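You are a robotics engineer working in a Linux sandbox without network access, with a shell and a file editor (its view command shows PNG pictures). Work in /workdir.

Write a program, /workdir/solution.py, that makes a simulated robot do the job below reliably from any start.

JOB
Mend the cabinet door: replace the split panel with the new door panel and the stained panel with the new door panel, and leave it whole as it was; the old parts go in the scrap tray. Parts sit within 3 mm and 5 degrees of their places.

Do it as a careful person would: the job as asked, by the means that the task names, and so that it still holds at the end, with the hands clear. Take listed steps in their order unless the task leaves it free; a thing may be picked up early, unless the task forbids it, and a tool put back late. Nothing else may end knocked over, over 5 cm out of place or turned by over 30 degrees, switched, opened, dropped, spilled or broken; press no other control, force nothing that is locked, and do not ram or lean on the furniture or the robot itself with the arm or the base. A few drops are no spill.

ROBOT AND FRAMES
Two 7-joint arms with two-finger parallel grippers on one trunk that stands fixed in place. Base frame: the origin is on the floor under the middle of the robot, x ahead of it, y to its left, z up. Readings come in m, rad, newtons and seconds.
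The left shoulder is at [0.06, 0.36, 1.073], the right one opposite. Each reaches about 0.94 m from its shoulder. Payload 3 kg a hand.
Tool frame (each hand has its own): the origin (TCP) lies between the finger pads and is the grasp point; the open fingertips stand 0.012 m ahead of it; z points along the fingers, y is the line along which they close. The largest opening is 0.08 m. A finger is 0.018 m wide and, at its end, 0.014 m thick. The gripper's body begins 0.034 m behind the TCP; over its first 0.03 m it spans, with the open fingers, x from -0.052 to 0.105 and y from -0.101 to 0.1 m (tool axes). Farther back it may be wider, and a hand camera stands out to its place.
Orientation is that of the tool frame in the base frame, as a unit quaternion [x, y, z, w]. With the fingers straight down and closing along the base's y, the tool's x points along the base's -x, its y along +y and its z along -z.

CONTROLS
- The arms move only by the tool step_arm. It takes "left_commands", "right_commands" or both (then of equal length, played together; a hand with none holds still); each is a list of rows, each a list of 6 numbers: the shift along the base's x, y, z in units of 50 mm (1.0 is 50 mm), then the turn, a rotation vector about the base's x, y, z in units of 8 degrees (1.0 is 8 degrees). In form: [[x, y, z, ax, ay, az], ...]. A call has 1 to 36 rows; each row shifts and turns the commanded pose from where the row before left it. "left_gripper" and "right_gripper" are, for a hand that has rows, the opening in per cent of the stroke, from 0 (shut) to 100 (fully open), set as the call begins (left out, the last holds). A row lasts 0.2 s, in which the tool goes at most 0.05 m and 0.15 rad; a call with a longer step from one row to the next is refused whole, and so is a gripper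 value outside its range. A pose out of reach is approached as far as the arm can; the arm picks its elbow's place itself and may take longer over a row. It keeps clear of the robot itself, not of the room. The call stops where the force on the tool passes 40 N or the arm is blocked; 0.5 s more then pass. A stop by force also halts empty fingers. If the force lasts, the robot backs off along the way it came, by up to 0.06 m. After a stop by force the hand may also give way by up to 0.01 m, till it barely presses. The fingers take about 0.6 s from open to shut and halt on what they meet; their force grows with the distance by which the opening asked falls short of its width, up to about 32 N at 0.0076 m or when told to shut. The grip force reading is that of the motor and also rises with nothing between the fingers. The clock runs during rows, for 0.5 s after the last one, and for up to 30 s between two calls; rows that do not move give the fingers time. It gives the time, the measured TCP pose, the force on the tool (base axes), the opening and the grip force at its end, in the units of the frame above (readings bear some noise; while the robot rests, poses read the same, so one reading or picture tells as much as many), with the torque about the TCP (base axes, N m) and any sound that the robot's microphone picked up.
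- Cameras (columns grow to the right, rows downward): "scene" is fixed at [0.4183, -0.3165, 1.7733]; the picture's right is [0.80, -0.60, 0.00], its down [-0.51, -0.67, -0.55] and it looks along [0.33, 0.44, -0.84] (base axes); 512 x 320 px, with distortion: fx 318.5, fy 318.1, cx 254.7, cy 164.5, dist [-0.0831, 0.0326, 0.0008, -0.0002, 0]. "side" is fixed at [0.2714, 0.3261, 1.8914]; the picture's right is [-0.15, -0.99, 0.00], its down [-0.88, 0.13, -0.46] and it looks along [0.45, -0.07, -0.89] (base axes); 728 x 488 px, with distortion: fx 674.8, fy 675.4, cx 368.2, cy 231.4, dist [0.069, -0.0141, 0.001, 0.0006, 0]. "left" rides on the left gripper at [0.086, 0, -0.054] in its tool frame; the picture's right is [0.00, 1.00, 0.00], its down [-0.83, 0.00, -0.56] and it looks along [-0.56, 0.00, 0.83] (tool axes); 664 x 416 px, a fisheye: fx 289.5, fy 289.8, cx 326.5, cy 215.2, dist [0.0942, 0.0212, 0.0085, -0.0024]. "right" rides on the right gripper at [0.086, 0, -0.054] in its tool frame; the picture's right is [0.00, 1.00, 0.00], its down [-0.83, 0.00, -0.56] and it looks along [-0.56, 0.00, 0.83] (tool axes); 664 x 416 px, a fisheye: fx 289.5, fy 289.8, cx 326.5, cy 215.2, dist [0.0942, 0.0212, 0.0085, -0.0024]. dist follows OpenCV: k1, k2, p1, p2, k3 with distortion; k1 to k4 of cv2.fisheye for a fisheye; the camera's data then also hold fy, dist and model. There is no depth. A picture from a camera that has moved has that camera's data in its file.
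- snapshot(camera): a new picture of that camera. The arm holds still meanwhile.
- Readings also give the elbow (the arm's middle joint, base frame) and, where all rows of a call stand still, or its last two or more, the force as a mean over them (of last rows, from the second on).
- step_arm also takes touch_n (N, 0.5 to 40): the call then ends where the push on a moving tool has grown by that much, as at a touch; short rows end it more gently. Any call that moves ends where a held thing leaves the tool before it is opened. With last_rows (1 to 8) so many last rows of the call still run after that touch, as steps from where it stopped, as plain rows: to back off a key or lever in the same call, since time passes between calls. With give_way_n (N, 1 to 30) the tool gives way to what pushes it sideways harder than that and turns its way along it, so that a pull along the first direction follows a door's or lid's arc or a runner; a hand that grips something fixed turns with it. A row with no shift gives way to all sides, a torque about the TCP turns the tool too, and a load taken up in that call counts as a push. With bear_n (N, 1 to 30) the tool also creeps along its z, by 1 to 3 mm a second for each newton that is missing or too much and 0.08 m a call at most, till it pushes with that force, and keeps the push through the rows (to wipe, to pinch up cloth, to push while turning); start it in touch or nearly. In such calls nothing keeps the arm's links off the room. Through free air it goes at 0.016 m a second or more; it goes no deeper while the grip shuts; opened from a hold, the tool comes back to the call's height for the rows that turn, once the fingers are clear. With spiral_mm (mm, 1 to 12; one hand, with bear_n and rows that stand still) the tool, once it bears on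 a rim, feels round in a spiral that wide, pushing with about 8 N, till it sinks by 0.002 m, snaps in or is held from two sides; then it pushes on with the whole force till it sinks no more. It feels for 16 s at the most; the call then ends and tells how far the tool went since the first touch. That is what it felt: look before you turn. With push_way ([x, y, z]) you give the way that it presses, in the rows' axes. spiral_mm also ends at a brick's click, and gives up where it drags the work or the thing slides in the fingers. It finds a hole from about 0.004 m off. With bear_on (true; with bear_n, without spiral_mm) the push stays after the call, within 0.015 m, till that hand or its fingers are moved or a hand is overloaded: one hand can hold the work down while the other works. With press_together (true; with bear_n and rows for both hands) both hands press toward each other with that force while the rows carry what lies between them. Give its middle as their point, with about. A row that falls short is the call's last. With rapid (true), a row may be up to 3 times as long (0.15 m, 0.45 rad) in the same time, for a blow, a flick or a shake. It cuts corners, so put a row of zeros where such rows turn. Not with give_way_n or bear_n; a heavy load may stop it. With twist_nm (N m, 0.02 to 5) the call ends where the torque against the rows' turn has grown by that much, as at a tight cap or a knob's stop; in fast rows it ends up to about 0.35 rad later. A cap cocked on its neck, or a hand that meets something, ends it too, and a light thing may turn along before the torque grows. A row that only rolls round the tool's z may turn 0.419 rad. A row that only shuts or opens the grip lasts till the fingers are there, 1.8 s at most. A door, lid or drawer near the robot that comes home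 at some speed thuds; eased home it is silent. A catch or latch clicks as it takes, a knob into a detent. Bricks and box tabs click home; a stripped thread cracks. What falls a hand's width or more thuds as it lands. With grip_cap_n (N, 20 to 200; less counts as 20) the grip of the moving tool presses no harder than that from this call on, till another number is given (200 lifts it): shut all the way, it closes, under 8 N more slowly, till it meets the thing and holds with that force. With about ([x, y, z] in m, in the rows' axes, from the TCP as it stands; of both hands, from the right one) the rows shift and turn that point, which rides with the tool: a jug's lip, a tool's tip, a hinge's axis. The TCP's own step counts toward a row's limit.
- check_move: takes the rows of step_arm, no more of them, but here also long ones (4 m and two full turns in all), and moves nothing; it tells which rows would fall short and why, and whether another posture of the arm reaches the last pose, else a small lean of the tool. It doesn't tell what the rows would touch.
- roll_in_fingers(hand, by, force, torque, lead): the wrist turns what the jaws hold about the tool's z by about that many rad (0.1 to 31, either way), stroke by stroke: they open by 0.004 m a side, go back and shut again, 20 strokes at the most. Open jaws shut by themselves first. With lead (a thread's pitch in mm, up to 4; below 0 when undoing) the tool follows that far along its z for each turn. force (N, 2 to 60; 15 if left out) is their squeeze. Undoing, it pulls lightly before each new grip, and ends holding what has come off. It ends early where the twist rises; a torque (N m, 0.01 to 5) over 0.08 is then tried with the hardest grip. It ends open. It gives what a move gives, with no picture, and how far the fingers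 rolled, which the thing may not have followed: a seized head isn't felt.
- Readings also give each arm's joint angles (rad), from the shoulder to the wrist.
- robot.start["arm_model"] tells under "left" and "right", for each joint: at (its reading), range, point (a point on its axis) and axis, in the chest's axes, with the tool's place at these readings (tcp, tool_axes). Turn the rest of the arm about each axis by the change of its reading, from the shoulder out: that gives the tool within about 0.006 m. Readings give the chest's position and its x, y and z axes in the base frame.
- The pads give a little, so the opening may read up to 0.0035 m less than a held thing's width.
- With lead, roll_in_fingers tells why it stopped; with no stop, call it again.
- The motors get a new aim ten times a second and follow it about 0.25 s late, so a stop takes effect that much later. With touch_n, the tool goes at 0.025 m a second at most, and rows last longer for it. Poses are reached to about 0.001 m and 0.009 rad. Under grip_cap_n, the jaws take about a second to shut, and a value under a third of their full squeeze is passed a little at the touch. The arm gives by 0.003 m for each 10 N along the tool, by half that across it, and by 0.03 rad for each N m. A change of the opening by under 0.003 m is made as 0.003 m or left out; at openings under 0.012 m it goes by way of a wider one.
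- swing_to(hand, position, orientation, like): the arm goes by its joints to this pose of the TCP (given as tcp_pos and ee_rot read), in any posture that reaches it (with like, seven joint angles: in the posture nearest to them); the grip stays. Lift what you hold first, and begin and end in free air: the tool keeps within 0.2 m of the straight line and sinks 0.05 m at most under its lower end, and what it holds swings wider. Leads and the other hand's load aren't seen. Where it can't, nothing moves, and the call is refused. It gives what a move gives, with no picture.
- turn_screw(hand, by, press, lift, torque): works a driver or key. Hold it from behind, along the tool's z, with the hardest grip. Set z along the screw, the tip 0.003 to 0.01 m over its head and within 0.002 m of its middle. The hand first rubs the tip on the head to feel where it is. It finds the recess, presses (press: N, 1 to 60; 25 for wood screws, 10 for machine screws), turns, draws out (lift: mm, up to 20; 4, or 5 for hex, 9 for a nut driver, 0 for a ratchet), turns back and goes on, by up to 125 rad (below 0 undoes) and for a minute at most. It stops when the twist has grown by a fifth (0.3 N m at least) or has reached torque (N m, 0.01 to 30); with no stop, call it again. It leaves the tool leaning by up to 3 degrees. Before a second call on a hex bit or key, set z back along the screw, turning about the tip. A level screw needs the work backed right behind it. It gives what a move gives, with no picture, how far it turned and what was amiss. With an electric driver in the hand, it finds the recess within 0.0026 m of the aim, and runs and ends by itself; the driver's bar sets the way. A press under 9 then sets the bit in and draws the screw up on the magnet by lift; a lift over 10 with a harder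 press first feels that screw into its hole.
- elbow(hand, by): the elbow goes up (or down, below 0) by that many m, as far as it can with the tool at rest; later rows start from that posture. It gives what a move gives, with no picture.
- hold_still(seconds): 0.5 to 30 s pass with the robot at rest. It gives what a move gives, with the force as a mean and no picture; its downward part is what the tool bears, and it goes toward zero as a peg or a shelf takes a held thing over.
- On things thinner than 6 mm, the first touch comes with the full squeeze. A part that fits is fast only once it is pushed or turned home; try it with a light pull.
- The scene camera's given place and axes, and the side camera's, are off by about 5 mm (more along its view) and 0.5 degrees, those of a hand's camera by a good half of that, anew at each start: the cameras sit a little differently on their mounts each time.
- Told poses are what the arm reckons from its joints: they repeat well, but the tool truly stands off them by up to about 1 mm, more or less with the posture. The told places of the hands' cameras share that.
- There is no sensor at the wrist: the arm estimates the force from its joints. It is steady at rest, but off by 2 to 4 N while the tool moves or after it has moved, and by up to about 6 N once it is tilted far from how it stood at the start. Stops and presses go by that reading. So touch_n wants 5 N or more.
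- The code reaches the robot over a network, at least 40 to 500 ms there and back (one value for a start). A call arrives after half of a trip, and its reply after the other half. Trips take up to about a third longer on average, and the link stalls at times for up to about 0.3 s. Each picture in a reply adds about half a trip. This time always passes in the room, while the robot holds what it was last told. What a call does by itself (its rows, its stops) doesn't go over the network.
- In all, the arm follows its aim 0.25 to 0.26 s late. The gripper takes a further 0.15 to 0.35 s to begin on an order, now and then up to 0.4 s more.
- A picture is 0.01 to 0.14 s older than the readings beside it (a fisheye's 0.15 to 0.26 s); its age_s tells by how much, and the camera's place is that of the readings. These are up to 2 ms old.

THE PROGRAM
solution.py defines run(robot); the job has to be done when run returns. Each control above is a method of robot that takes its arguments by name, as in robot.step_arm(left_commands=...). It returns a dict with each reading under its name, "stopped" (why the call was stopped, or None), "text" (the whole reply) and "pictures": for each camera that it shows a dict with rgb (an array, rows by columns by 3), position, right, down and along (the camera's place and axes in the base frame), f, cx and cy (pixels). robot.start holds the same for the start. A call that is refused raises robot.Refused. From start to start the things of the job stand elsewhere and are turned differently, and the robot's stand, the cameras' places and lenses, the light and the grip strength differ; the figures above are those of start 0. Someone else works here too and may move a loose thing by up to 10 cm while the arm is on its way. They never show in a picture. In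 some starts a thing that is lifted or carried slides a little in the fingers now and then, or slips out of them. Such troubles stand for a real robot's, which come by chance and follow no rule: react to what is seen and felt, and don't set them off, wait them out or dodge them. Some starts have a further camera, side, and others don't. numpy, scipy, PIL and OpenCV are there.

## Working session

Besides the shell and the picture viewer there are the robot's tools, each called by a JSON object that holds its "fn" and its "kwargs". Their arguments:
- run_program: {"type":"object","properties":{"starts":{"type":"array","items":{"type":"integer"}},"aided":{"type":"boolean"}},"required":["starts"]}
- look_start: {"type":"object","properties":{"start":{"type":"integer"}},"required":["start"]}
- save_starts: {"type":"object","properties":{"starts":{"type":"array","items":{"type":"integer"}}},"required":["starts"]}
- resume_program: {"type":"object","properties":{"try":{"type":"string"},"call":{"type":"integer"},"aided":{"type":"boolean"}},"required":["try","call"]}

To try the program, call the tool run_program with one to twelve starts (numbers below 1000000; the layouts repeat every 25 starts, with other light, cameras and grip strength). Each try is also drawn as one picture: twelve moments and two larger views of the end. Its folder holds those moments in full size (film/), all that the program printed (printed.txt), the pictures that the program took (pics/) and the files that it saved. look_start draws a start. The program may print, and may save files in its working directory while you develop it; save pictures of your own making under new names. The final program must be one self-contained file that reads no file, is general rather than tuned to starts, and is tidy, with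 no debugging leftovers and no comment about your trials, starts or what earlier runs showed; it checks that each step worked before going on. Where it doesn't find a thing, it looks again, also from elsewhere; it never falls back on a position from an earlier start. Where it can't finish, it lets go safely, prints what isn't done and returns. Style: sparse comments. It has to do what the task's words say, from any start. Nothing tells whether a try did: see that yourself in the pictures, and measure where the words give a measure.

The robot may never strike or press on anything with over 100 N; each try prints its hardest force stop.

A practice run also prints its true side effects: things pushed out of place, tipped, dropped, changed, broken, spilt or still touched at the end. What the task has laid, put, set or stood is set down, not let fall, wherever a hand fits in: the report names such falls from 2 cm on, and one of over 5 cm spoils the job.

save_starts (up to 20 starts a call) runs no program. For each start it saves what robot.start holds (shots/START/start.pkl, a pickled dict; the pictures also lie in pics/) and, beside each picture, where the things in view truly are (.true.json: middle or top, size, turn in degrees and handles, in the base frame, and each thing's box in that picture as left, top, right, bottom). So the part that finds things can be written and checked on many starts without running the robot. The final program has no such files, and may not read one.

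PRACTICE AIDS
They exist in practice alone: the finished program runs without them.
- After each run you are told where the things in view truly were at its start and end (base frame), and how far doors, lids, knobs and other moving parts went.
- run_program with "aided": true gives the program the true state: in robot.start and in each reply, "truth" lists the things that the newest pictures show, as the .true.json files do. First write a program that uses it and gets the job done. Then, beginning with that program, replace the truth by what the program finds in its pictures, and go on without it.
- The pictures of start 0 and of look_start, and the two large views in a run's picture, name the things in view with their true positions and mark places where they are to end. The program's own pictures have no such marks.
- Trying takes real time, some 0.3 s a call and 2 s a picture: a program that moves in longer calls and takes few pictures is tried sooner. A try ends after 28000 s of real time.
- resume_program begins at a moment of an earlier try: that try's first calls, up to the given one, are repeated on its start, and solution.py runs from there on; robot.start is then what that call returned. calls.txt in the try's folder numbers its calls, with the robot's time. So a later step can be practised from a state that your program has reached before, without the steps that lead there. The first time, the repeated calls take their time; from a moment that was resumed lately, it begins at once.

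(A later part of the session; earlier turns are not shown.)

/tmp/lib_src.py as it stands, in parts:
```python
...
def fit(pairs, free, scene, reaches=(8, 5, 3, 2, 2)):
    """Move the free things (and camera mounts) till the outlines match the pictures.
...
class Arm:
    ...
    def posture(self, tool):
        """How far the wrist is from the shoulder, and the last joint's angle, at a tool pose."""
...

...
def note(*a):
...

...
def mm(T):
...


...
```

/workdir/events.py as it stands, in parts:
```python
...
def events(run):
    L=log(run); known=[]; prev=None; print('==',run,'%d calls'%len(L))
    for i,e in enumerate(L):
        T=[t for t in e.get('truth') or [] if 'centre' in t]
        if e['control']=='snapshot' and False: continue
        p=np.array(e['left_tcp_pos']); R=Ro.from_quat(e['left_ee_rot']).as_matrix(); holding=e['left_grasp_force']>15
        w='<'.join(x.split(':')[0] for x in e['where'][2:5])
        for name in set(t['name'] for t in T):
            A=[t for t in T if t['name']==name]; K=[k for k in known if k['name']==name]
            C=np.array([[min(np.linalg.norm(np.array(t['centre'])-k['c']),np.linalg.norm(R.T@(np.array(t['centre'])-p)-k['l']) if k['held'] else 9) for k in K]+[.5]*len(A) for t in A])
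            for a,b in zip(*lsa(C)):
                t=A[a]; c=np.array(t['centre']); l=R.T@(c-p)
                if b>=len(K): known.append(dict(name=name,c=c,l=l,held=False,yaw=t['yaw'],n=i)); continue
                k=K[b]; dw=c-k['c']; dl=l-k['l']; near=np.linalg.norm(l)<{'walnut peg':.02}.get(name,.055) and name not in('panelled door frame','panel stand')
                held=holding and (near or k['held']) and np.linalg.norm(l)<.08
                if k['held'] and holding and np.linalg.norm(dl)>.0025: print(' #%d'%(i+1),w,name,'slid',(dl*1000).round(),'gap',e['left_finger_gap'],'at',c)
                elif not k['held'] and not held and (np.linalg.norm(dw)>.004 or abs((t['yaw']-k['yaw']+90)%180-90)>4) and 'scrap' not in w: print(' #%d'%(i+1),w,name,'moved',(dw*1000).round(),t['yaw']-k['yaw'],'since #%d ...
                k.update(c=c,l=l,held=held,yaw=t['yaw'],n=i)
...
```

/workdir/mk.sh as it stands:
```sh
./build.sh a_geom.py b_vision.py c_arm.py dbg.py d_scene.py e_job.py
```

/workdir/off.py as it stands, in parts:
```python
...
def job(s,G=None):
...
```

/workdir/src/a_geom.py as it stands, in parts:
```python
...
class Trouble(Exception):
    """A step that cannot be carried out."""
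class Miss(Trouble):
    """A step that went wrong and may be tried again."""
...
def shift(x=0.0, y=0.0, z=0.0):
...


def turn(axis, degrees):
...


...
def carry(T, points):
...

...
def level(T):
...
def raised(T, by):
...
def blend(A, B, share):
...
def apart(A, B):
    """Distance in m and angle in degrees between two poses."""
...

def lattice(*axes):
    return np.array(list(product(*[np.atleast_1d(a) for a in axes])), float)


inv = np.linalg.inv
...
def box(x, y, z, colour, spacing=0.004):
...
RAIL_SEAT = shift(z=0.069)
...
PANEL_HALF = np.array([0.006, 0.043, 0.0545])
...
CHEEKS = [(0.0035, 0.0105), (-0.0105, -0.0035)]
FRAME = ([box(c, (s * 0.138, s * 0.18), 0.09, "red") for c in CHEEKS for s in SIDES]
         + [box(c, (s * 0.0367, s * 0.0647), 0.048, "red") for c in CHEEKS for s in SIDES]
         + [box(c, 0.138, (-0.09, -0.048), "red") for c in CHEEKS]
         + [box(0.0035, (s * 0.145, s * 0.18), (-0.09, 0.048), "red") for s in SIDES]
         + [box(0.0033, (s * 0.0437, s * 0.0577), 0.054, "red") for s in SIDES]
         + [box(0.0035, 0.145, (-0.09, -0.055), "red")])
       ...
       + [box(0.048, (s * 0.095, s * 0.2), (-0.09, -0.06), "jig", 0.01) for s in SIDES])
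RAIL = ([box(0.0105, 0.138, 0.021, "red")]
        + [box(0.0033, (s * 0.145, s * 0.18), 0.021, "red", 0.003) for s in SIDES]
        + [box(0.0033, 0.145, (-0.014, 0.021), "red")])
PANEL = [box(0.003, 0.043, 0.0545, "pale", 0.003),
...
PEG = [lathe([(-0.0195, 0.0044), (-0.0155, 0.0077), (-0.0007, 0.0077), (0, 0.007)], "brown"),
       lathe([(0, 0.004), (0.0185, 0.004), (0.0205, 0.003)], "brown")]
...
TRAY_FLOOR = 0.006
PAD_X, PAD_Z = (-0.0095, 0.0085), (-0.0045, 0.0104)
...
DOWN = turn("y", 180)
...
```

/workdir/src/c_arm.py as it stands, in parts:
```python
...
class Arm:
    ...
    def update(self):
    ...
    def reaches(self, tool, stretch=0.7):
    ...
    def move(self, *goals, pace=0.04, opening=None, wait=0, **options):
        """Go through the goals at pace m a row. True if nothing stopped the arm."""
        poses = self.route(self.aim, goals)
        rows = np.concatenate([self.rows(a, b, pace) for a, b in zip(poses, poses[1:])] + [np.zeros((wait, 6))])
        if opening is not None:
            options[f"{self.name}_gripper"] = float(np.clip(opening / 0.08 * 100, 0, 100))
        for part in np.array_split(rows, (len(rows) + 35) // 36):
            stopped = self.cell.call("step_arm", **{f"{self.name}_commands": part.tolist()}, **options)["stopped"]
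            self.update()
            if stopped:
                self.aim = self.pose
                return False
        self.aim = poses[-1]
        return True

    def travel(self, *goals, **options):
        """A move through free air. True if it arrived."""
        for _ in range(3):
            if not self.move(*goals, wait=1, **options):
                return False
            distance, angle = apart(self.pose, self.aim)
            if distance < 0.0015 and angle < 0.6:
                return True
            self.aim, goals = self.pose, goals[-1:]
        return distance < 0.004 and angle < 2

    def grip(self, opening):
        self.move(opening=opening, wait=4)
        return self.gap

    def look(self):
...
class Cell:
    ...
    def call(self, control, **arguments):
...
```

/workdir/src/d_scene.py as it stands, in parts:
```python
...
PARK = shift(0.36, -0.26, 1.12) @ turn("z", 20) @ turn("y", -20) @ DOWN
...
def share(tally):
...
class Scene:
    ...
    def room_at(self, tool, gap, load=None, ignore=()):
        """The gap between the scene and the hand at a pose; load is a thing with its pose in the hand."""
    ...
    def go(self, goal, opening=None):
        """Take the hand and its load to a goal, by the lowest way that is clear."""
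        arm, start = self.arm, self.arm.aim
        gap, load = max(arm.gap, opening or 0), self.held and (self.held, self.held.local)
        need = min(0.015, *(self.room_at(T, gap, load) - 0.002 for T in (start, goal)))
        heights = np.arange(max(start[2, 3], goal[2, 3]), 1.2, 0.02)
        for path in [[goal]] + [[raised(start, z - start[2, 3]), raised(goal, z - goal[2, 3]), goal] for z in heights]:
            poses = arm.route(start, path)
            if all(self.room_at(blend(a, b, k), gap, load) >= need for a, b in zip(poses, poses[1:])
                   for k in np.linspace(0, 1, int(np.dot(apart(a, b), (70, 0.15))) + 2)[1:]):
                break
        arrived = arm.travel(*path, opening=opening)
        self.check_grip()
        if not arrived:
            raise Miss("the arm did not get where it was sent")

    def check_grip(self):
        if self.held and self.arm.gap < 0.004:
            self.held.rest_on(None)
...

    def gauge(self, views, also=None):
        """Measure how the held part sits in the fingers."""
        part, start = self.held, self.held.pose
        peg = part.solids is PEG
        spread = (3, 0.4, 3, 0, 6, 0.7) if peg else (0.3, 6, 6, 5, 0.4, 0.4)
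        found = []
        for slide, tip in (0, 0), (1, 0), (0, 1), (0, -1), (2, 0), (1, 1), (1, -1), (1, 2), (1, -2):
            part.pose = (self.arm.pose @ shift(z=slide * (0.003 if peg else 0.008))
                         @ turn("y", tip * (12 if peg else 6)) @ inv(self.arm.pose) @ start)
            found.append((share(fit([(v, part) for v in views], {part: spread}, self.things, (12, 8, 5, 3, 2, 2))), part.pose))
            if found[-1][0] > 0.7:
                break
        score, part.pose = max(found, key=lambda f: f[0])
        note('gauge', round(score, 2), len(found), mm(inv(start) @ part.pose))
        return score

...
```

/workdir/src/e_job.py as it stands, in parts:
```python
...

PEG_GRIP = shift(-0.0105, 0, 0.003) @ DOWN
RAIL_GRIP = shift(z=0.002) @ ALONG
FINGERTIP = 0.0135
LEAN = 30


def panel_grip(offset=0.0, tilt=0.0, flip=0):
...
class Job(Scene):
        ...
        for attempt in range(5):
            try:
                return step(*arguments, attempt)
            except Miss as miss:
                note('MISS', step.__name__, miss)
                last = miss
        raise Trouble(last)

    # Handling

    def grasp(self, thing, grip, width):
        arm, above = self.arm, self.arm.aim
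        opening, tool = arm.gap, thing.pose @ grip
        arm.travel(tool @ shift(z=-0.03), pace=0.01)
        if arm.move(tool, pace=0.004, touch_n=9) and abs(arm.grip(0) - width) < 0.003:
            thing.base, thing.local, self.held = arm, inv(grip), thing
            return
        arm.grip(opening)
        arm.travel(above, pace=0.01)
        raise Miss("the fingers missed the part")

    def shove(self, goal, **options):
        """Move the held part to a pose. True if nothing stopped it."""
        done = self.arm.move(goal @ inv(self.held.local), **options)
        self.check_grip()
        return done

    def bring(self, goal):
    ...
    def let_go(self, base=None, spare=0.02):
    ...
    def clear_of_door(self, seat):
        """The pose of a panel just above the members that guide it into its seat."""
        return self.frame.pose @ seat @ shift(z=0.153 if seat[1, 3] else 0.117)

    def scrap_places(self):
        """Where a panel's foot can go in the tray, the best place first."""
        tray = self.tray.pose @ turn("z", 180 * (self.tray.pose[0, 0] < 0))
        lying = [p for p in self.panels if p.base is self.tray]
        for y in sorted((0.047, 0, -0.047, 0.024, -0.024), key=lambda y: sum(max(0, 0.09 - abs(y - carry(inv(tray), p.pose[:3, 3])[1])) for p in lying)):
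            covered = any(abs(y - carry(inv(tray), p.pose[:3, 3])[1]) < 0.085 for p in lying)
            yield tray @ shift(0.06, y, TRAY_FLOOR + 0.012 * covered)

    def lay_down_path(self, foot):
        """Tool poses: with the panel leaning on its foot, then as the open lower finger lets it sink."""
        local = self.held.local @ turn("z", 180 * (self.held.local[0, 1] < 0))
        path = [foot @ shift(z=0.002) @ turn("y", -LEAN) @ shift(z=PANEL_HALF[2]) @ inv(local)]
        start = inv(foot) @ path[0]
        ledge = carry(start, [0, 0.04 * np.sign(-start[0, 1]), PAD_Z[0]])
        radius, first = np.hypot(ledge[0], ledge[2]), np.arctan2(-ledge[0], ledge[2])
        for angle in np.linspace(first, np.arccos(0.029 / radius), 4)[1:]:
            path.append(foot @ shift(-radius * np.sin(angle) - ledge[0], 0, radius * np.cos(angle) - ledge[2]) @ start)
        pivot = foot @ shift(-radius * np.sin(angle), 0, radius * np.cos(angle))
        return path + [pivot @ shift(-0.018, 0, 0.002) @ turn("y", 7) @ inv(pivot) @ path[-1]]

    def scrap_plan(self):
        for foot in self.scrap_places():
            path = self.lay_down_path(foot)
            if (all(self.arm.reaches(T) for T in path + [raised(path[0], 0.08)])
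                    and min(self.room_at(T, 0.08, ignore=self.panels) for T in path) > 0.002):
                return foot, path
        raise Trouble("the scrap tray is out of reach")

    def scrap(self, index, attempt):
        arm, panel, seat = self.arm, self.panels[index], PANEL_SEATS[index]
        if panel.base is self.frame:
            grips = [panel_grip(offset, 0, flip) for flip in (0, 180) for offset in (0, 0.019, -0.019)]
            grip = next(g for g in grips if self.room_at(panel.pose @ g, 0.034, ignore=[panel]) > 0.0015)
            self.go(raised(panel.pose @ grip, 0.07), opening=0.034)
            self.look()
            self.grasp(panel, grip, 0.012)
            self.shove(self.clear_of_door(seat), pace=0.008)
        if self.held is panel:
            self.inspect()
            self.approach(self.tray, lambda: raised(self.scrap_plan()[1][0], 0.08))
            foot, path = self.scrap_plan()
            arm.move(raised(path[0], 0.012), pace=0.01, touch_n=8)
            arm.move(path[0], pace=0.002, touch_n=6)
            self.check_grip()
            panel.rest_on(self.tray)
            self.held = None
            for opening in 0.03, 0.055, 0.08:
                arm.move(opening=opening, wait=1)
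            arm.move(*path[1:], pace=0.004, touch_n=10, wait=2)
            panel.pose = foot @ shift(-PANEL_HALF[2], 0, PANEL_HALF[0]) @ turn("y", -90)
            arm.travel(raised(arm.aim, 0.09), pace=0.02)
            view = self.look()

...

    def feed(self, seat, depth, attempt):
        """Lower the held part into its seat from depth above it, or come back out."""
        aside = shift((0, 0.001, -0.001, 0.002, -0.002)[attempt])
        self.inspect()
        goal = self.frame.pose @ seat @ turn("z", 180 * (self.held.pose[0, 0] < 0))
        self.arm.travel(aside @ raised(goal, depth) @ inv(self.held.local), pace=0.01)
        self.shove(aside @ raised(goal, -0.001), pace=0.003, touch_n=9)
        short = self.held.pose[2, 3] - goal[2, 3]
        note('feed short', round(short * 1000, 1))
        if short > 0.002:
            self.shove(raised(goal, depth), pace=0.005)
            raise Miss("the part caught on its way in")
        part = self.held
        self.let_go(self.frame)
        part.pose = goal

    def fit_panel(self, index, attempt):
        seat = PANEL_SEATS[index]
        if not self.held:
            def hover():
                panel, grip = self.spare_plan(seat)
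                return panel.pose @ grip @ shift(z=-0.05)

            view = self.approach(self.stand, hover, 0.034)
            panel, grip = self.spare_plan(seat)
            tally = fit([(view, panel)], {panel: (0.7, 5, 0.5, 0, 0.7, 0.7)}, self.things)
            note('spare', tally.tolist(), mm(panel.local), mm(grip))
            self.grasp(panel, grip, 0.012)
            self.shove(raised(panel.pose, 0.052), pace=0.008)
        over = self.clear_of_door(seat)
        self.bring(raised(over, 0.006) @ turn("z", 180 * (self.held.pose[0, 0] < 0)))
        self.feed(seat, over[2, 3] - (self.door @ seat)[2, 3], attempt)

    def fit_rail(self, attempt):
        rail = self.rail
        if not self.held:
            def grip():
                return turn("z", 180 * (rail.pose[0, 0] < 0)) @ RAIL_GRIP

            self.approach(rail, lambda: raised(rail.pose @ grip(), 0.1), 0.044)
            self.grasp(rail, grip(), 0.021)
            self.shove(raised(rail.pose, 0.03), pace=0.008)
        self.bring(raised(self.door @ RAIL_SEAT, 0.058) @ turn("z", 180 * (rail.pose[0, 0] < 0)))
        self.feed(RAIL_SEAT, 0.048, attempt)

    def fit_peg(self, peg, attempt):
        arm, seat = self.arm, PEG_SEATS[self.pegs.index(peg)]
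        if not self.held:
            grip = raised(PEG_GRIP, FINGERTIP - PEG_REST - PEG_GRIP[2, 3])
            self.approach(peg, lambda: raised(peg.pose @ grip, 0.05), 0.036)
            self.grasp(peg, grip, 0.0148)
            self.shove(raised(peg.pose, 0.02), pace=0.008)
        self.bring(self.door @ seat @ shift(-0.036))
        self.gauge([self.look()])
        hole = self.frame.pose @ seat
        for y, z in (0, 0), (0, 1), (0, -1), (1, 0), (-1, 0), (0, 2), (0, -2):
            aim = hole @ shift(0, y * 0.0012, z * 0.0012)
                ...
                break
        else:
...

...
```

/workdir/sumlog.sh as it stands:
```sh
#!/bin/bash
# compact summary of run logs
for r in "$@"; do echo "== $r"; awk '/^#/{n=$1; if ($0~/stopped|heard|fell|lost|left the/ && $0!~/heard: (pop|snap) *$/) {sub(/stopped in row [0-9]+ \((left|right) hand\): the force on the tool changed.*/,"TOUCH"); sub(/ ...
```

View /workdir/v/a.png

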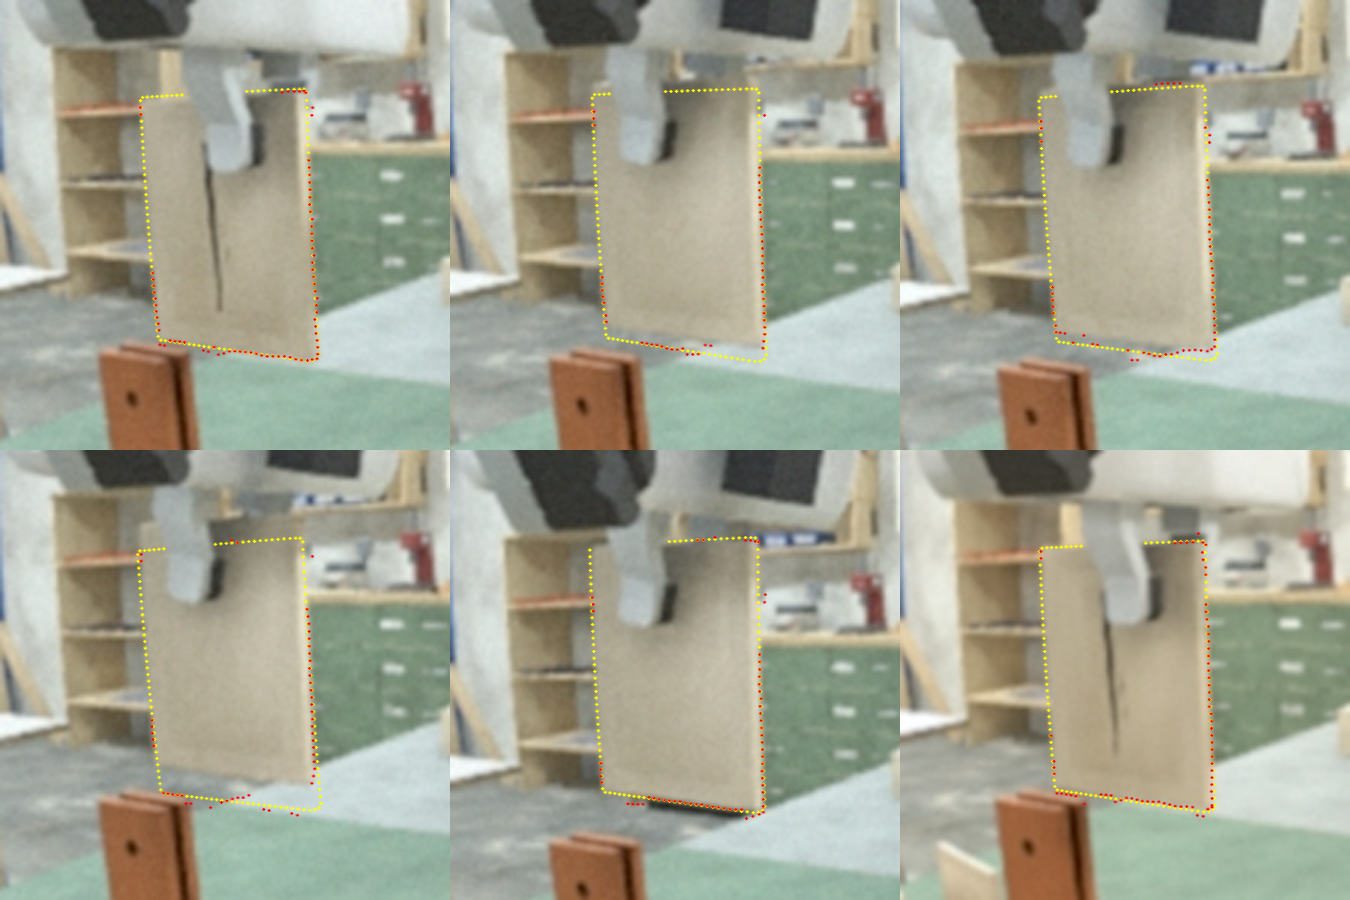

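```bash
cd /workdir
python3 - <<'E'
def sub(f,a,b,n=1):
    s=open('src/'+f).read(); assert s.count(a)>=1,(f,a); open('src/'+f,'w').write(s.replace(a,b))
sub('a_geom.py','(s * 0.138, s * 0.18), 0.09, "red")','(s * 0.138, s * 0.18), (-0.09, 0.0893), "red")')
sub('a_geom.py','(s * 0.0367, s * 0.0647), 0.048, "red")','(s * 0.0367, s * 0.0647), (-0.048, 0.0473), "red")')
sub('a_geom.py','(s * 0.0437, s * 0.0577), 0.054, "red")','(s * 0.0437, s * 0.0577), (-0.054, 0.0533), "red")')
sub('a_geom.py','box(0.0105, 0.138, 0.021, "red")','box(0.0105, 0.138, 0.0205, "red")')
sub('a_geom.py','(s * 0.145, s * 0.18), 0.021, "red", 0.003)','(s * 0.145, s * 0.18), 0.0205, "red", 0.003)')
sub('a_geom.py','(-0.014, 0.021), "red")','(-0.014, 0.0205), "red")')
sub('a_geom.py','''def lattice(''','''def wiggle(start, goal, first, second):
    """Poses from start to goal, three times round an ellipse with the two given half axes."""
    turns = np.linspace(0, 6 * np.pi, 23)[1:-1]
    return [shift(*np.cos(a) * np.array(first) + np.sin(a) * np.array(second)) @ blend(start, goal, a / (6 * np.pi))
            for a in turns] + [goal]


def lattice(''')
sub('c_arm.py','''            distance, angle = apart(self.pose, self.aim)
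            if distance < 0.0015 and angle < 0.6:
                return True
''','''            distance, angle = apart(self.pose, self.aim)
            if np.linalg.norm(self.force) > 12:
                return False
            if distance < 0.0015 and angle < 0.6:
                self.aim = blend(self.aim, self.pose, 0.5)
                return True
''')
sub('c_arm.py','''            stopped = self.cell.call("step_arm", **{f"{self.name}_commands": part.tolist()}, **options)["stopped"]
            self.update()
            if stopped:''','''            reply = self.cell.call("step_arm", **{f"{self.name}_commands": part.tolist()}, **options)
            self.update()
            if reply["stopped"]:''')
sub('c_arm.py','''    def grip(self, opening):''','''    def heard(self, sound):
        return any(sound in line for line in self.cell.reply["text"].splitlines() if line.startswith("heard"))

    def grip(self, opening):''')
sub('d_scene.py','''        arrived = arm.travel(*path, opening=opening)
        self.check_grip()
        if not arrived:
            raise Miss("the arm did not get where it was sent")
''','''        arrived = arm.travel(*path, opening=opening)
        if not arrived:
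            arm.move(raised(arm.aim, 0.03), pace=0.01)
        self.check_grip()
        if not arrived:
            raise Miss("the arm did not get where it was sent")
''')
s=open('src/d_scene.py').read()
s=s[:s.index('    def gauge(')]+'''    def gauge(self, views):
        """Measure how the held part sits in the fingers; how well the last view bears that out."""
        part, start, tool = self.held, self.held.pose, self.arm.pose
        if part.solids is PEG:
            spread, guesses = (3, 0.4, 3, 0, 6, 0.7), lattice(0, (0, 0.003), (0, -12, 12))
        else:
            spread, guesses = (0.3, 6, 6, 5, 0.4, 0.4), lattice((0, -0.014, 0.014, -0.028, 0.028), (0, 0.01, 0.02), (0, -8, 8, -20, 20, -35, 35))
        found = []
        for aside, out, tip in sorted(guesses, key=lambda g: np.dot(abs(g), (1, 0.5, 0.001))):
            part.pose = tool @ shift(aside, 0, out) @ turn("y", tip) @ inv(tool) @ start
            tally = fit([(v, part) for v in views], {part: spread}, self.things, (7, 5, 3, 2, 2))
            found.append((share(tally[-1:]), part.pose))
            if max(f[0] for f in found) > 0.75 - 0.002 * len(found):
                break
        score, part.pose = max(found, key=lambda f: f[0])
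        note('gauge', round(score, 2), len(found), mm(inv(start) @ part.pose))
        return score

    def inspect(self):
        """Measure the held part against the door, with the other hand's camera in front."""
        height = self.held.pose[2, 3] - self.door[2, 3] + 0.115
        self.eye.travel(level(self.door) @ shift(-0.18, -0.12, height) @ turn("z", 25) @ turn("y", -35) @ DOWN)
        views = [self.look(), self.eye.look()]
        self.eye.travel(PARK)
        tally = fit([(views[1], t) for t in [self.frame] + views[1].hands[:2]], {self.eye.mount: (1.5, 1.5, 1.5, 0.3, 0.3, 0.3)}, self.things)
        note('eye', tally.tolist(), mm(self.eye.mount.pose))
        if self.gauge(views) < 0.4:
            raise Miss("the held part cannot be made out")
'''
open('src/d_scene.py','w').write(s)

sub('e_job.py','PEG_GRIP = shift(-0.0105, 0, 0.003)','PEG_GRIP = shift(-0.0125, 0, 0.003)')
sub('e_job.py','''    def shove(self, goal, **options):
        """Move the held part to a pose. True if nothing stopped it."""
        done = self.arm.move(goal @ inv(self.held.local), **options)''','''    def shove(self, *goals, **options):
        """Move the held part through some poses. True if nothing stopped it."""
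        done = self.arm.move(*[goal @ inv(self.held.local) for goal in goals], **options)''')
s=open('src/e_job.py').read()
a,b=s.index('    def scrap_places('),s.index('    def scrap(')
s=s[:a]+'''    def scrap_places(self):
        """Where a panel's foot can go in the tray, the best place first."""
        tray = self.tray.pose @ turn("z", 180 * (self.tray.pose[0, 0] < 0))
        taken = np.array([carry(inv(tray), p.pose[:3, 3])[1] for p in self.panels if p.base is self.tray])
        for y in sorted((0.047, 0, -0.047, 0.024, -0.024), key=lambda y: np.maximum(0, 0.09 - abs(y - taken)).sum()):
            for x in 0.066, 0.058:
                yield tray @ shift(x, y, TRAY_FLOOR + 0.012 * any(abs(y - taken) < 0.085))

    def lay_down_path(self, foot, low):
        """Tool poses: with the panel leaning on its foot, then as the open lower finger lets it sink."""
        local = self.held.local @ turn("z", 180 * (self.held.local[0, 1] < 0))
        path = [foot @ shift(z=0.002) @ turn("y", -LEAN) @ shift(z=PANEL_HALF[2]) @ inv(local)]
        start = inv(foot) @ path[0]
        ledge = carry(start, [0, 0.04 * np.sign(-start[0, 1]), PAD_Z[0]])
        radius, first = np.hypot(ledge[0], ledge[2]), np.arctan2(-ledge[0], ledge[2])
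        for angle in np.linspace(first, np.arccos(low / radius), 4)[1:]:
            path.append(foot @ shift(-radius * np.sin(angle) - ledge[0], 0, radius * np.cos(angle) - ledge[2]) @ start)
        pivot = foot @ shift(-radius * np.sin(angle), 0, radius * np.cos(angle))
        return path + [pivot @ shift(-0.018, 0, 0.002) @ turn("y", 7) @ inv(pivot) @ path[-1]]

    def scrap_plan(self):
        for low, foot in product((0.029, 0.033, 0.04, 0.05), list(self.scrap_places())):
            path = self.lay_down_path(foot, low)
            if (all(self.arm.reaches(T) for T in path + [raised(path[0], 0.08)])
                    and all(self.room_at(T, 0.08, ignore=self.panels) > 0.002 for T in path)):
                note('locate scrap', low, mm(inv(self.tray.pose) @ foot))
                return foot, path
        raise Trouble("the scrap tray is out of reach")

'''+s[b:]
a,b=s.index('    def feed('),s.index('    def fit_panel(')
s=s[:a]+'''    def line_up(self, seat, height):
        """Bring the held part over its seat and measure it there. Gives its pose when seated."""
        facing = turn("z", 180 * (self.held.pose[0, 0] < 0))
        self.bring(raised(self.door @ seat, height) @ facing)
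        self.inspect()
        return self.frame.pose @ seat @ facing

    def settle(self, seat, goal, height):
        """Let go of the held part if it is down in its seat; otherwise take it out again."""
        part = self.held
        short = part.pose[2, 3] - goal[2, 3]
        note('feed short', round(short * 1000, 1))
        if short > 0.002:
            self.shove(raised(part.pose, height - short), pace=0.005)
            raise Miss("the part caught on its way in")
        self.let_go(self.frame)
        part.local = seat

'''+s[b:]
sub0='''        over = self.clear_of_door(seat)
        self.bring(raised(over, 0.006) @ turn("z", 180 * (self.held.pose[0, 0] < 0)))
        self.feed(seat, over[2, 3] - (self.door @ seat)[2, 3], attempt)
'''
assert sub0 in s
s=s.replace(sub0,'''        entries = [0.145] * bool(seat[1, 3]) + [0.109]
        goal = self.line_up(seat, entries[0] + 0.022)
        aim, path = self.aside(attempt) @ goal, []
        for height in entries:
            path += [raised(aim, height + 0.003)] + wiggle(raised(aim, height + 0.003), raised(aim, height - 0.005), *SWAY)
        self.arm.travel(raised(aim, entries[0] + 0.008) @ inv(self.held.local), pace=0.01)
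        self.shove(*path, raised(aim, -0.0015), pace=0.003, touch_n=9)
        self.settle(seat, goal, entries[0] + 0.008)
''')
sub0='''        self.bring(raised(self.door @ RAIL_SEAT, 0.058) @ turn("z", 180 * (rail.pose[0, 0] < 0)))
        self.feed(RAIL_SEAT, 0.048, attempt)
'''
assert sub0 in s
s=s.replace(sub0,'''        goal = self.line_up(RAIL_SEAT, 0.065)
        aim = shift(self.aside(attempt)[0, 3]) @ self.frame.pose @ RAIL_SEAT
        facing = inv(self.frame.pose @ RAIL_SEAT) @ goal

        def pose(y, height, tilt):
            return aim @ shift(0, y, height) @ turn("x", tilt) @ facing

        # One end goes in first and is drawn against its stile, which lines the other end up.
        self.arm.travel(pose(0.003, 0.059, 3) @ inv(rail.local), pace=0.01)
        if self.shove(*wiggle(pose(0.003, 0.055, 3), pose(0.003, 0.046, 3), *SWAY), pose(0.003, 0.042, 3), pace=0.002, touch_n=9):
            self.shove(pose(-0.0018, 0.042, 3), pace=0.0006, touch_n=6)
            y = carry(inv(aim), rail.pose[:3, 3])[1] - 0.0005
            note('rail y', round(y * 1000, 1))
            self.shove(*wiggle(pose(y, 0.042, 3), pose(y, 0.035, 0), SWAY[0], (0, 0, 0)), pose(y + 0.0005, -0.0015, 0), pace=0.002, touch_n=12)
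        self.gauge([self.look()])
        self.settle(RAIL_SEAT, goal, 0.06)
''')
a,b=s.index('        for y, z in (0, 0), (0, 1), (0, -1)'),s.index("        self.let_go(self.frame)\n        peg.local = seat")
s=s[:a]+'''        def depth():
            return carry(inv(hole), peg.pose[:3, 3])[0]

        arm.travel(hole @ shift(-0.025) @ inv(peg.local), pace=0.006)
        self.shove(*wiggle(hole @ shift(-0.022), hole @ shift(-0.011), SWAY[1], (0, 0, 0.0012)), hole @ shift(-0.008), pace=0.002, touch_n=9)
        for _ in range(2):
            if depth() < -0.0105:
                arm.move(wait=2, bear_n=9, spiral_mm=3, push_way=hole[:3, 0].tolist())
        note('peg depth', round(depth() * 1000, 1))
        if depth() < -0.0115:
            self.shove(shift(*(-0.032 - depth()) * hole[:3, 0]) @ peg.pose, pace=0.004)
            raise Miss("the peg does not enter its hole")
        self.shove(shift(*(0.007 - depth()) * hole[:3, 0]) @ peg.pose, pace=0.0015, touch_n=28)
        note('snap', arm.heard("snap"))
        self.shove(shift(*-0.0015 * hole[:3, 0]) @ peg.pose, pace=0.003)
'''+s[b:]
s=s.replace('''LEAN = 30
''','''LEAN = 30
SWAY = (0.0012, 0, 0), (0, 0.0012, 0)
''').replace('''    # Handling
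''','''    # Handling

    def aside(self, attempt):
        """A different small offset for each attempt at a narrow fit."""
        return shift(*0.0012 * np.array([(0, 0), (0.6, -1), (-0.6, 1), (-1, -0.6), (1, 0.6)][attempt % 5]))
''').replace("(0.153 if seat[1, 3] else 0.117)","(0.163 if seat[1, 3] else 0.127)").replace("z=0.153 if seat[1, 3] else 0.117","z=0.165 if seat[1, 3] else 0.13")
open('src/e_job.py','w').write(s)
E
./mk.sh; python3 /tmp/t16.py | cut -c1-220 | grep -c FAIL
```

```text
0
```

```bash
cd /workdir && python3 - <<'E'
from off import *
G,J=job(0); globals().update({k:v for k,v in G.items() if not k.startswith('__')})
for yc in (.24,.29,.34):
    print([np.round(J.eye.posture(shift(.71,yc,.842)@shift(-0.18, -0.12, h+.115) @ turn("z", 25) @ turn("y", -35) @ DOWN),3).tolist() for h in (.131,.167)])
E
```

```text
[[0.507, -24.294], [0.518, -23.474]]
[[0.544, -27.507], [0.554, -26.637]]
[[0.583, -30.359], [0.593, -29.46]]
```

{"fn": "run_program", "kwargs": {"starts": [1,4,6,7,8,9], "aided": true}}

```text
start 1: the program ran to its end; ended at 338 s after 143 calls; force stops 0; side effects: none; picture: runs/016_start1/film.png
truly, at the start (base frame, m): door rail middle [0.71, 0.29, 0.911], turned -90.0 degrees; door panel middle [0.723, 0.619, 0.802], turned -105.0 degrees; door panel middle [0.781, 0.603, 0.802], turned -105.0 degrees; door panel middle [0.71, 0.189, 0.841], turned -90.0 degrees; walnut peg middle [0.7, 0.449, 0.911], turned -90.0 degrees; walnut peg middle [0.7, 0.131, 0.911], turned -90.0 degrees; split panel middle [0.71, 0.391, 0.841], turned -90.0 degrees; stained panel middle [0.71, 0.29, 0.841], turned -90.0 degrees; scrap tray inside top [0.72, -0.099, 0.746], turned -108.0 degrees; scrap tray middle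 [0.72, -0.099, 0.757], turned -108.0 degrees
truly, at the end (base frame, m): door rail middle [0.592, 0.289, 0.75], turned -91.0 degrees; door panel middle [0.711, 0.391, 0.841], turned -90.0 degrees; door panel middle [0.711, 0.289, 0.841], turned -90.0 degrees; door panel middle [0.71, 0.188, 0.841], turned -90.0 degrees; walnut peg middle [0.635, 0.405, 0.747], turned -89.0 degrees; walnut peg middle [0.63, 0.151, 0.747], turned -168.0 degrees; split panel middle [0.762, -0.06, 0.752], turned 73.0 degrees; stained panel middle [0.717, -0.146, 0.752], turned -108.0 degrees; scrap tray inside top [0.72, -0.099, 0.746], turned -108.0 degrees; panel stand middle [0.752, 0.611, 0.764], turned -105.0 degrees; panelled door frame middle [0.71, 0.289, 0.842], turned -90.0 degrees
Not done: a part is nowhere to be seen.

start 4: the program ran to its end; ended at 345 s after 122 calls; force stops 0; side effects: door panel1 is still touched; picture: runs/016_start4/film.png
truly, at the start (base frame, m): door rail middle [0.71, 0.24, 0.911], turned -90.0 degrees; door panel middle [0.631, 0.537, 0.802], turned -119.0 degrees; door panel middle [0.684, 0.509, 0.802], turned -119.0 degrees; door panel middle [0.71, 0.139, 0.841], turned -90.0 degrees; walnut peg middle [0.7, 0.399, 0.911], turned -90.0 degrees; walnut peg middle [0.7, 0.081, 0.911], turned -90.0 degrees; split panel middle [0.71, 0.341, 0.841], turned -90.0 degrees; stained panel middle [0.71, 0.24, 0.841], turned -90.0 degrees; scrap tray inside top [0.745, -0.09, 0.746], turned -82.0 degrees
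truly, at the end (base frame, m): door rail middle [0.588, 0.241, 0.761], turned -90.0 degrees; door panel middle [0.711, 0.345, 0.993], turned -90.0 degrees; door panel middle [0.684, 0.509, 0.802], turned -119.0 degrees; door panel middle [0.71, 0.14, 0.841], turned -90.0 degrees; walnut peg middle [0.631, 0.364, 0.747], turned -90.0 degrees; walnut peg middle [0.629, 0.118, 0.747], turned -89.0 degrees; split panel middle [0.772, -0.085, 0.752], turned 98.0 degrees; stained panel middle [0.71, 0.241, 0.841], turned -90.0 degrees; scrap tray inside top [0.745, -0.09, 0.746], turned -82.0 degrees; panelled door frame middle [0.71, 0.241, 0.842], turned -90.0 degrees; panel stand middle [0.657, 0.523, 0.764], turned -119.0 degrees
Not done: the part caught on its way in.

start 6: the program ran to its end; ended at 361 s after 127 calls; force stops 0; side effects: door panel1 is still touched; picture: runs/016_start6/film.png
truly, at the start (base frame, m): door rail middle [0.71, 0.29, 0.911], turned -90.0 degrees; door panel middle [0.646, 0.574, 0.802], turned -61.0 degrees; door panel middle [0.698, 0.603, 0.802], turned -61.0 degrees; door panel middle [0.71, 0.189, 0.841], turned -90.0 degrees; walnut peg middle [0.7, 0.449, 0.911], turned -90.0 degrees; walnut peg middle [0.7, 0.131, 0.911], turned -90.0 degrees; split panel middle [0.71, 0.391, 0.841], turned -90.0 degrees; stained panel middle [0.71, 0.29, 0.841], turned -90.0 degrees; scrap tray inside top [0.692, -0.076, 0.746], turned -73.0 degrees; panel stand middle [0.672, 0.588, 0.764], turned -61.0 degrees; panelled door frame middle [0.71, 0.29, 0.842], turned -90.0 degrees
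truly, at the end (base frame, m): door rail middle [0.587, 0.292, 0.761], turned -90.0 degrees; door panel middle [0.711, 0.394, 0.993], turned -90.0 degrees; door panel middle [0.698, 0.603, 0.802], turned -61.0 degrees; door panel middle [0.71, 0.19, 0.841], turned -90.0 degrees; walnut peg middle [0.633, 0.408, 0.747], turned -90.0 degrees; walnut peg middle [0.63, 0.166, 0.747], turned -91.0 degrees; split panel middle [0.705, -0.025, 0.752], turned 104.0 degrees; stained panel middle [0.71, 0.292, 0.841], turned -90.0 degrees; scrap tray inside top [0.692, -0.076, 0.746], turned -73.0 degrees; panelled door frame middle [0.71, 0.291, 0.842], turned -90.0 degrees; panel stand middle [0.672, 0.588, 0.764], turned -61.0 degrees
Not done: the part caught on its way in.

start 7: the program ran to its end; ended at 524 s after 188 calls; force stops 0; side effects: none; picture: runs/016_start7/film.png
truly, at the start (base frame, m): door rail middle [0.71, 0.29, 0.911], turned -90.0 degrees; door panel middle [0.648, 0.61, 0.802], turned -71.0 degrees; door panel middle [0.705, 0.629, 0.802], turned -71.0 degrees; door panel middle [0.71, 0.189, 0.841], turned -90.0 degrees; walnut peg middle [0.7, 0.449, 0.911], turned -90.0 degrees; walnut peg middle [0.7, 0.131, 0.911], turned -90.0 degrees; split panel middle [0.71, 0.391, 0.841], turned -90.0 degrees; stained panel middle [0.71, 0.29, 0.841], turned -90.0 degrees; scrap tray inside top [0.723, -0.094, 0.746], turned -103.0 degrees; scrap tray middle [0.723, -0.094, 0.757], turned -103.0 degrees; panelled door frame middle [0.71, 0.29, 0.842], turned -90.0 degrees
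truly, at the end (base frame, m): door rail middle [0.71, 0.289, 0.911], turned -90.0 degrees; door panel middle [0.709, 0.39, 0.841], turned -90.0 degrees; door panel middle [0.709, 0.289, 0.841], turned -90.0 degrees; door panel middle [0.71, 0.188, 0.841], turned -90.0 degrees; walnut peg middle [0.695, 0.449, 0.911], turned -90.0 degrees; walnut peg middle [0.7, 0.131, 0.911], turned -91.0 degrees; split panel middle [0.76, -0.056, 0.752], turned 76.0 degrees; stained panel middle [0.74, -0.145, 0.752], turned -103.0 degrees; scrap tray inside top [0.723, -0.094, 0.746], turned -103.0 degrees; panelled door frame middle [0.71, 0.29, 0.842], turned -90.0 degrees; panel stand middle [0.677, 0.619, 0.764], turned -71.0 degrees

start 8: the program ran to its end; ended at 513 s after 191 calls; force stops 0; side effects: none; picture: runs/016_start8/film.png
truly, at the start (base frame, m): door rail middle [0.71, 0.24, 0.911], turned -90.0 degrees; door panel middle [0.792, 0.558, 0.802], turned -111.0 degrees; door panel middle [0.848, 0.536, 0.802], turned -111.0 degrees; door panel middle [0.71, 0.139, 0.841], turned -90.0 degrees; walnut peg middle [0.7, 0.399, 0.911], turned -90.0 degrees; walnut peg middle [0.7, 0.081, 0.911], turned -90.0 degrees; split panel middle [0.71, 0.341, 0.841], turned -90.0 degrees; stained panel middle [0.71, 0.24, 0.841], turned -90.0 degrees; scrap tray inside top [0.732, -0.105, 0.746], turned -77.0 degrees; panelled door frame middle [0.71, 0.24, 0.842], turned -90.0 degrees
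truly, at the end (base frame, m): door rail middle [0.71, 0.24, 0.911], turned -90.0 degrees; door panel middle [0.709, 0.342, 0.841], turned -90.0 degrees; door panel middle [0.71, 0.241, 0.841], turned -90.0 degrees; door panel middle [0.71, 0.139, 0.841], turned -90.0 degrees; walnut peg middle [0.7, 0.399, 0.911], turned -90.0 degrees; walnut peg middle [0.696, 0.081, 0.911], turned -90.0 degrees; split panel middle [0.746, -0.051, 0.752], turned 101.0 degrees; stained panel middle [0.764, -0.127, 0.754], turned -80.0 degrees; scrap tray inside top [0.732, -0.105, 0.746], turned -77.0 degrees; panelled door frame middle [0.71, 0.24, 0.842], turned -90.0 degrees

start 9: the program ran to its end; ended at 412 s after 181 calls; force stops 0; side effects: none; picture: runs/016_start9/film.png
truly, at the start (base frame, m): door rail middle [0.71, 0.24, 0.911], turned -90.0 degrees; door panel middle [0.622, 0.544, 0.802], turned -60.0 degrees; door panel middle [0.674, 0.573, 0.802], turned -60.0 degrees; door panel middle [0.71, 0.139, 0.841], turned -90.0 degrees; walnut peg middle [0.7, 0.399, 0.911], turned -90.0 degrees; walnut peg middle [0.7, 0.081, 0.911], turned -90.0 degrees; split panel middle [0.71, 0.341, 0.841], turned -90.0 degrees; stained panel middle [0.71, 0.24, 0.841], turned -90.0 degrees; scrap tray inside top [0.792, -0.088, 0.746], turned -82.0 degrees; scrap tray middle [0.792, -0.088, 0.757], turned -82.0 degrees; panelled door frame middle [0.71, 0.24, 0.842], turned -90.0 degrees
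truly, at the end (base frame, m): door rail middle [0.709, 0.239, 0.911], turned -90.0 degrees; door panel middle [0.71, 0.341, 0.841], turned -90.0 degrees; door panel middle [0.71, 0.239, 0.841], turned -90.0 degrees; door panel middle [0.71, 0.139, 0.841], turned -90.0 degrees; walnut peg middle [0.699, 0.399, 0.911], turned -90.0 degrees; walnut peg middle [0.7, 0.081, 0.911], turned -90.0 degrees; split panel middle [0.812, -0.062, 0.752], turned 95.0 degrees; stained panel middle [0.818, -0.061, 0.764], turned -82.0 degrees; scrap tray inside top [0.792, -0.088, 0.746], turned -82.0 degrees; panelled door frame middle [0.71, 0.24, 0.842], turned -90.0 degrees; panel stand middle [0.648, 0.558, 0.764], turned -60.0 degrees
```

```bash
cd /workdir && sed -i "s/ and 'scrap' not in w: print/ and not any(x.startswith('scrap') for x in e['where'][:3]): print/" events.py; python3 events.py 016_start{1,4,6,7,8,9} | cut -c1-150; ./sumlog.sh 016_start{1,4,6} | grep -v "marks" | cut -c1-130
```

```text
== 016_start1 143 calls
 #58 go<approach<scrap split panel slid [ 2. -1.  2.] gap 0.0112 at [0.765 0.12  1.011]
 #112 go<bring<line_up door panel slid [ 0. -0.  3.] gap 0.0112 at [0.71  0.291 0.969]
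 #128 go<bring<line_up door rail slid [ -0.   5. 137.] gap 0.0 at [0.592 0.289 0.75 ]
 #128 go<bring<line_up walnut peg moved [ 6. -1.  0.] 1.0 since #127 to [0.635 0.405 0.747]
 #128 go<bring<line_up walnut peg moved [  0. -22.   0.] -78.0 since #127 to [0.63  0.151 0.747]
== 016_start4 122 calls
 #42 lift_rail<persist<mend door rail slid [-0.  0. 11.] gap 0.0211 at [0.711 0.24  0.955]
 #58 go<approach<scrap split panel slid [1. 1. 2.] gap 0.0114 at [ 0.778 -0.084  0.872]
== 016_start6 127 calls
== 016_start7 188 calls
 #42 lift_rail<persist<mend door rail slid [ 1.  0. 12.] gap 0.0211 at [0.71  0.291 0.954]
 #163 fit_peg<persist<mend walnut peg slid [ 4.  0. -1.] gap 0.0134 at [0.697 0.448 0.911]
== 016_start8 191 calls
 #185 fit_peg<persist<mend walnut peg slid [ 4.  0. -0.] gap 0.0134 at [0.697 0.081 0.911]
== 016_start9 181 calls
 #160 fit_peg<persist<mend walnut peg slid [ 3. -0. -1.] gap 0.0136 at [0.7   0.398 0.911]
== 016_start1
#21 gauge 0.49 6 [ 2.4 0.1 -0.7 0. 0.9 0.1]
#32 gauge 0.55 6 [ 2.1 -0. -0.8 -0. 1.2 -0. ]
#43 gauge 0.81 1 [ 0.2 -0.3 0.5 -0.1 0.1 -0.3]
#57 gauge 0.7 28 [-0. 0.3 -0. 0. 0.3 -0.3]
#79 gauge 0.72 14 [-0. -0.7 1.2 0.5 0.3 -0.4]
#83 feed short 0.8
#95 gauge 0.81 1 [-0.1 -0.4 0.7 0.3 0.1 0. ]
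#116 gauge 0.77 1 [ 0.1 -1.2 -2.1 0.3 0.1 -0.2]
#119 feed short 1.2
#128 306s travel:553<go:672<bring:865 l [0.5875, 0.2861, 0.8881] F [1.4, 1.9, -1.2] g 0.0 stopped in row 4 (left hand): the held t
#129 MISS fit_rail a part slipped out of the fingers
Not done: a part is nowhere to be seen.
== 016_start4
#21 gauge 0.55 6 [-0.1 0.1 -0.1 0. -0.4 0.1]
#32 gauge 0.57 6 [ 1.9 0. -0.7 0. 0.7 0. ]
#43 gauge 0.86 1 [ 0.3 -0.1 -11.2 -0.2 0.2 -0. ]
#57 gauge 0.75 2 [-0.3 -1.6 1.7 0.4 -0.3 -0.4]
#78 gauge 0.77 1 [ 0.2 1.8 2.6 -0.9 -0. 0. ]
#82 205s shove:860<fit_panel:1022 l [0.7105, 0.3445, 0.8765] F [-1.2, -2.1, 1.9] g 0.0116 TOUCH
#82 feed short 2.2
#83 MISS fit_panel the part caught on its way in
#88 gauge 0.76 1 [ 0. -0.8 0.8 -0.4 0.1 -0.1]
#92 244s shove:860<fit_panel:1022 l [0.7104, 0.3436, 0.8762] F [-1.3, 0.0, 0.2] g 0.0116 TOUCH
#92 feed short 2.7
#93 MISS fit_panel the part caught on its way in
#99 gauge 0.77 1 [ 0.1 -0.1 0.1 -0.2 0. -0.1]
#102 276s shove:860<fit_panel:1022 l [0.7103, 0.3458, 0.9781] F [-1.2, -1.4, -1.5] g 0.0116 TOUCH
#102 feed short 104.6
#103 MISS fit_panel the part caught on its way in
#108 gauge 0.75 1 [-0. 1.2 -0.2 0.4 0. -0.1]
#112 311s shove:860<fit_panel:1022 l [0.71, 0.3446, 0.8762] F [-0.2, 0.3, 2.3] g 0.0116 TOUCH
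#112 feed short 2.5
#113 MISS fit_panel the part caught on its way in
#118 gauge 0.75 3 [-0.1 0.2 -0.2 0.4 0.1 -0.1]
#121 342s shove:860<fit_panel:1022 l [0.7108, 0.345, 0.9783] F [-2.7, -0.1, -2.0] g 0.0116 TOUCH
#121 feed short 104.3
#122 MISS fit_panel the part caught on its way in
Not done: the part caught on its way in.
== 016_start6
#21 gauge 0.61 6 [ 2. 0.2 -0.3 -0. 1. 0.2]
#33 gauge 0.59 6 [ 1.2 0.3 -0.4 -0. -0.3 0.2]
#44 gauge 0.81 1 [ 0.5 -0.4 -0.2 -0.2 0.3 -0.1]
#59 gauge 0.7 26 [ 0. -1.3 2.6 0.4 0.1 -0.1]
#80 gauge 0.71 22 [ 0.1 -0.8 3. 0.4 -0.3 -0.3]
#84 199s shove:860<fit_panel:1022 l [0.7105, 0.3931, 0.8762] F [0.8, -0.5, 2.4] g 0.0115 TOUCH
#84 feed short 2.1
#85 MISS fit_panel the part caught on its way in
#90 gauge 0.72 22 [-0. 0. 0.4 -0.2 0. 0. ]
#94 feed short 2.4
#95 MISS fit_panel the part caught on its way in
#100 gauge 0.74 4 [-0. 0. 0.3 0.7 0. 0. ]
#104 275s shove:860<fit_panel:1022 l [0.7093, 0.3936, 0.8762] F [1.3, -3.5, 1.2] g 0.0115 TOUCH
#104 feed short 2.8
#105 MISS fit_panel the part caught on its way in
#111 gauge 0.72 34 [ 0.1 -0.9 0.2 -1.1 -0.3 -0.3]
#115 315s shove:860<fit_panel:1022 l [0.7089, 0.3937, 0.8761] F [1.5, -2.0, 1.7] g 0.0115 TOUCH
#115 feed short 2.8
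#116 MISS fit_panel the part caught on its way in
#122 gauge 0.75 1 [ 0. 0. -0.2 0.1 -0.1 -0. ]
#126 354s shove:860<fit_panel:1022 l [0.7117, 0.3936, 0.876] F [-2.5, -2.6, 2.2] g 0.0115 TOUCH
#126 feed short 2.5
#127 MISS fit_panel the part caught on its way in
Not done: the part caught on its way in.
```

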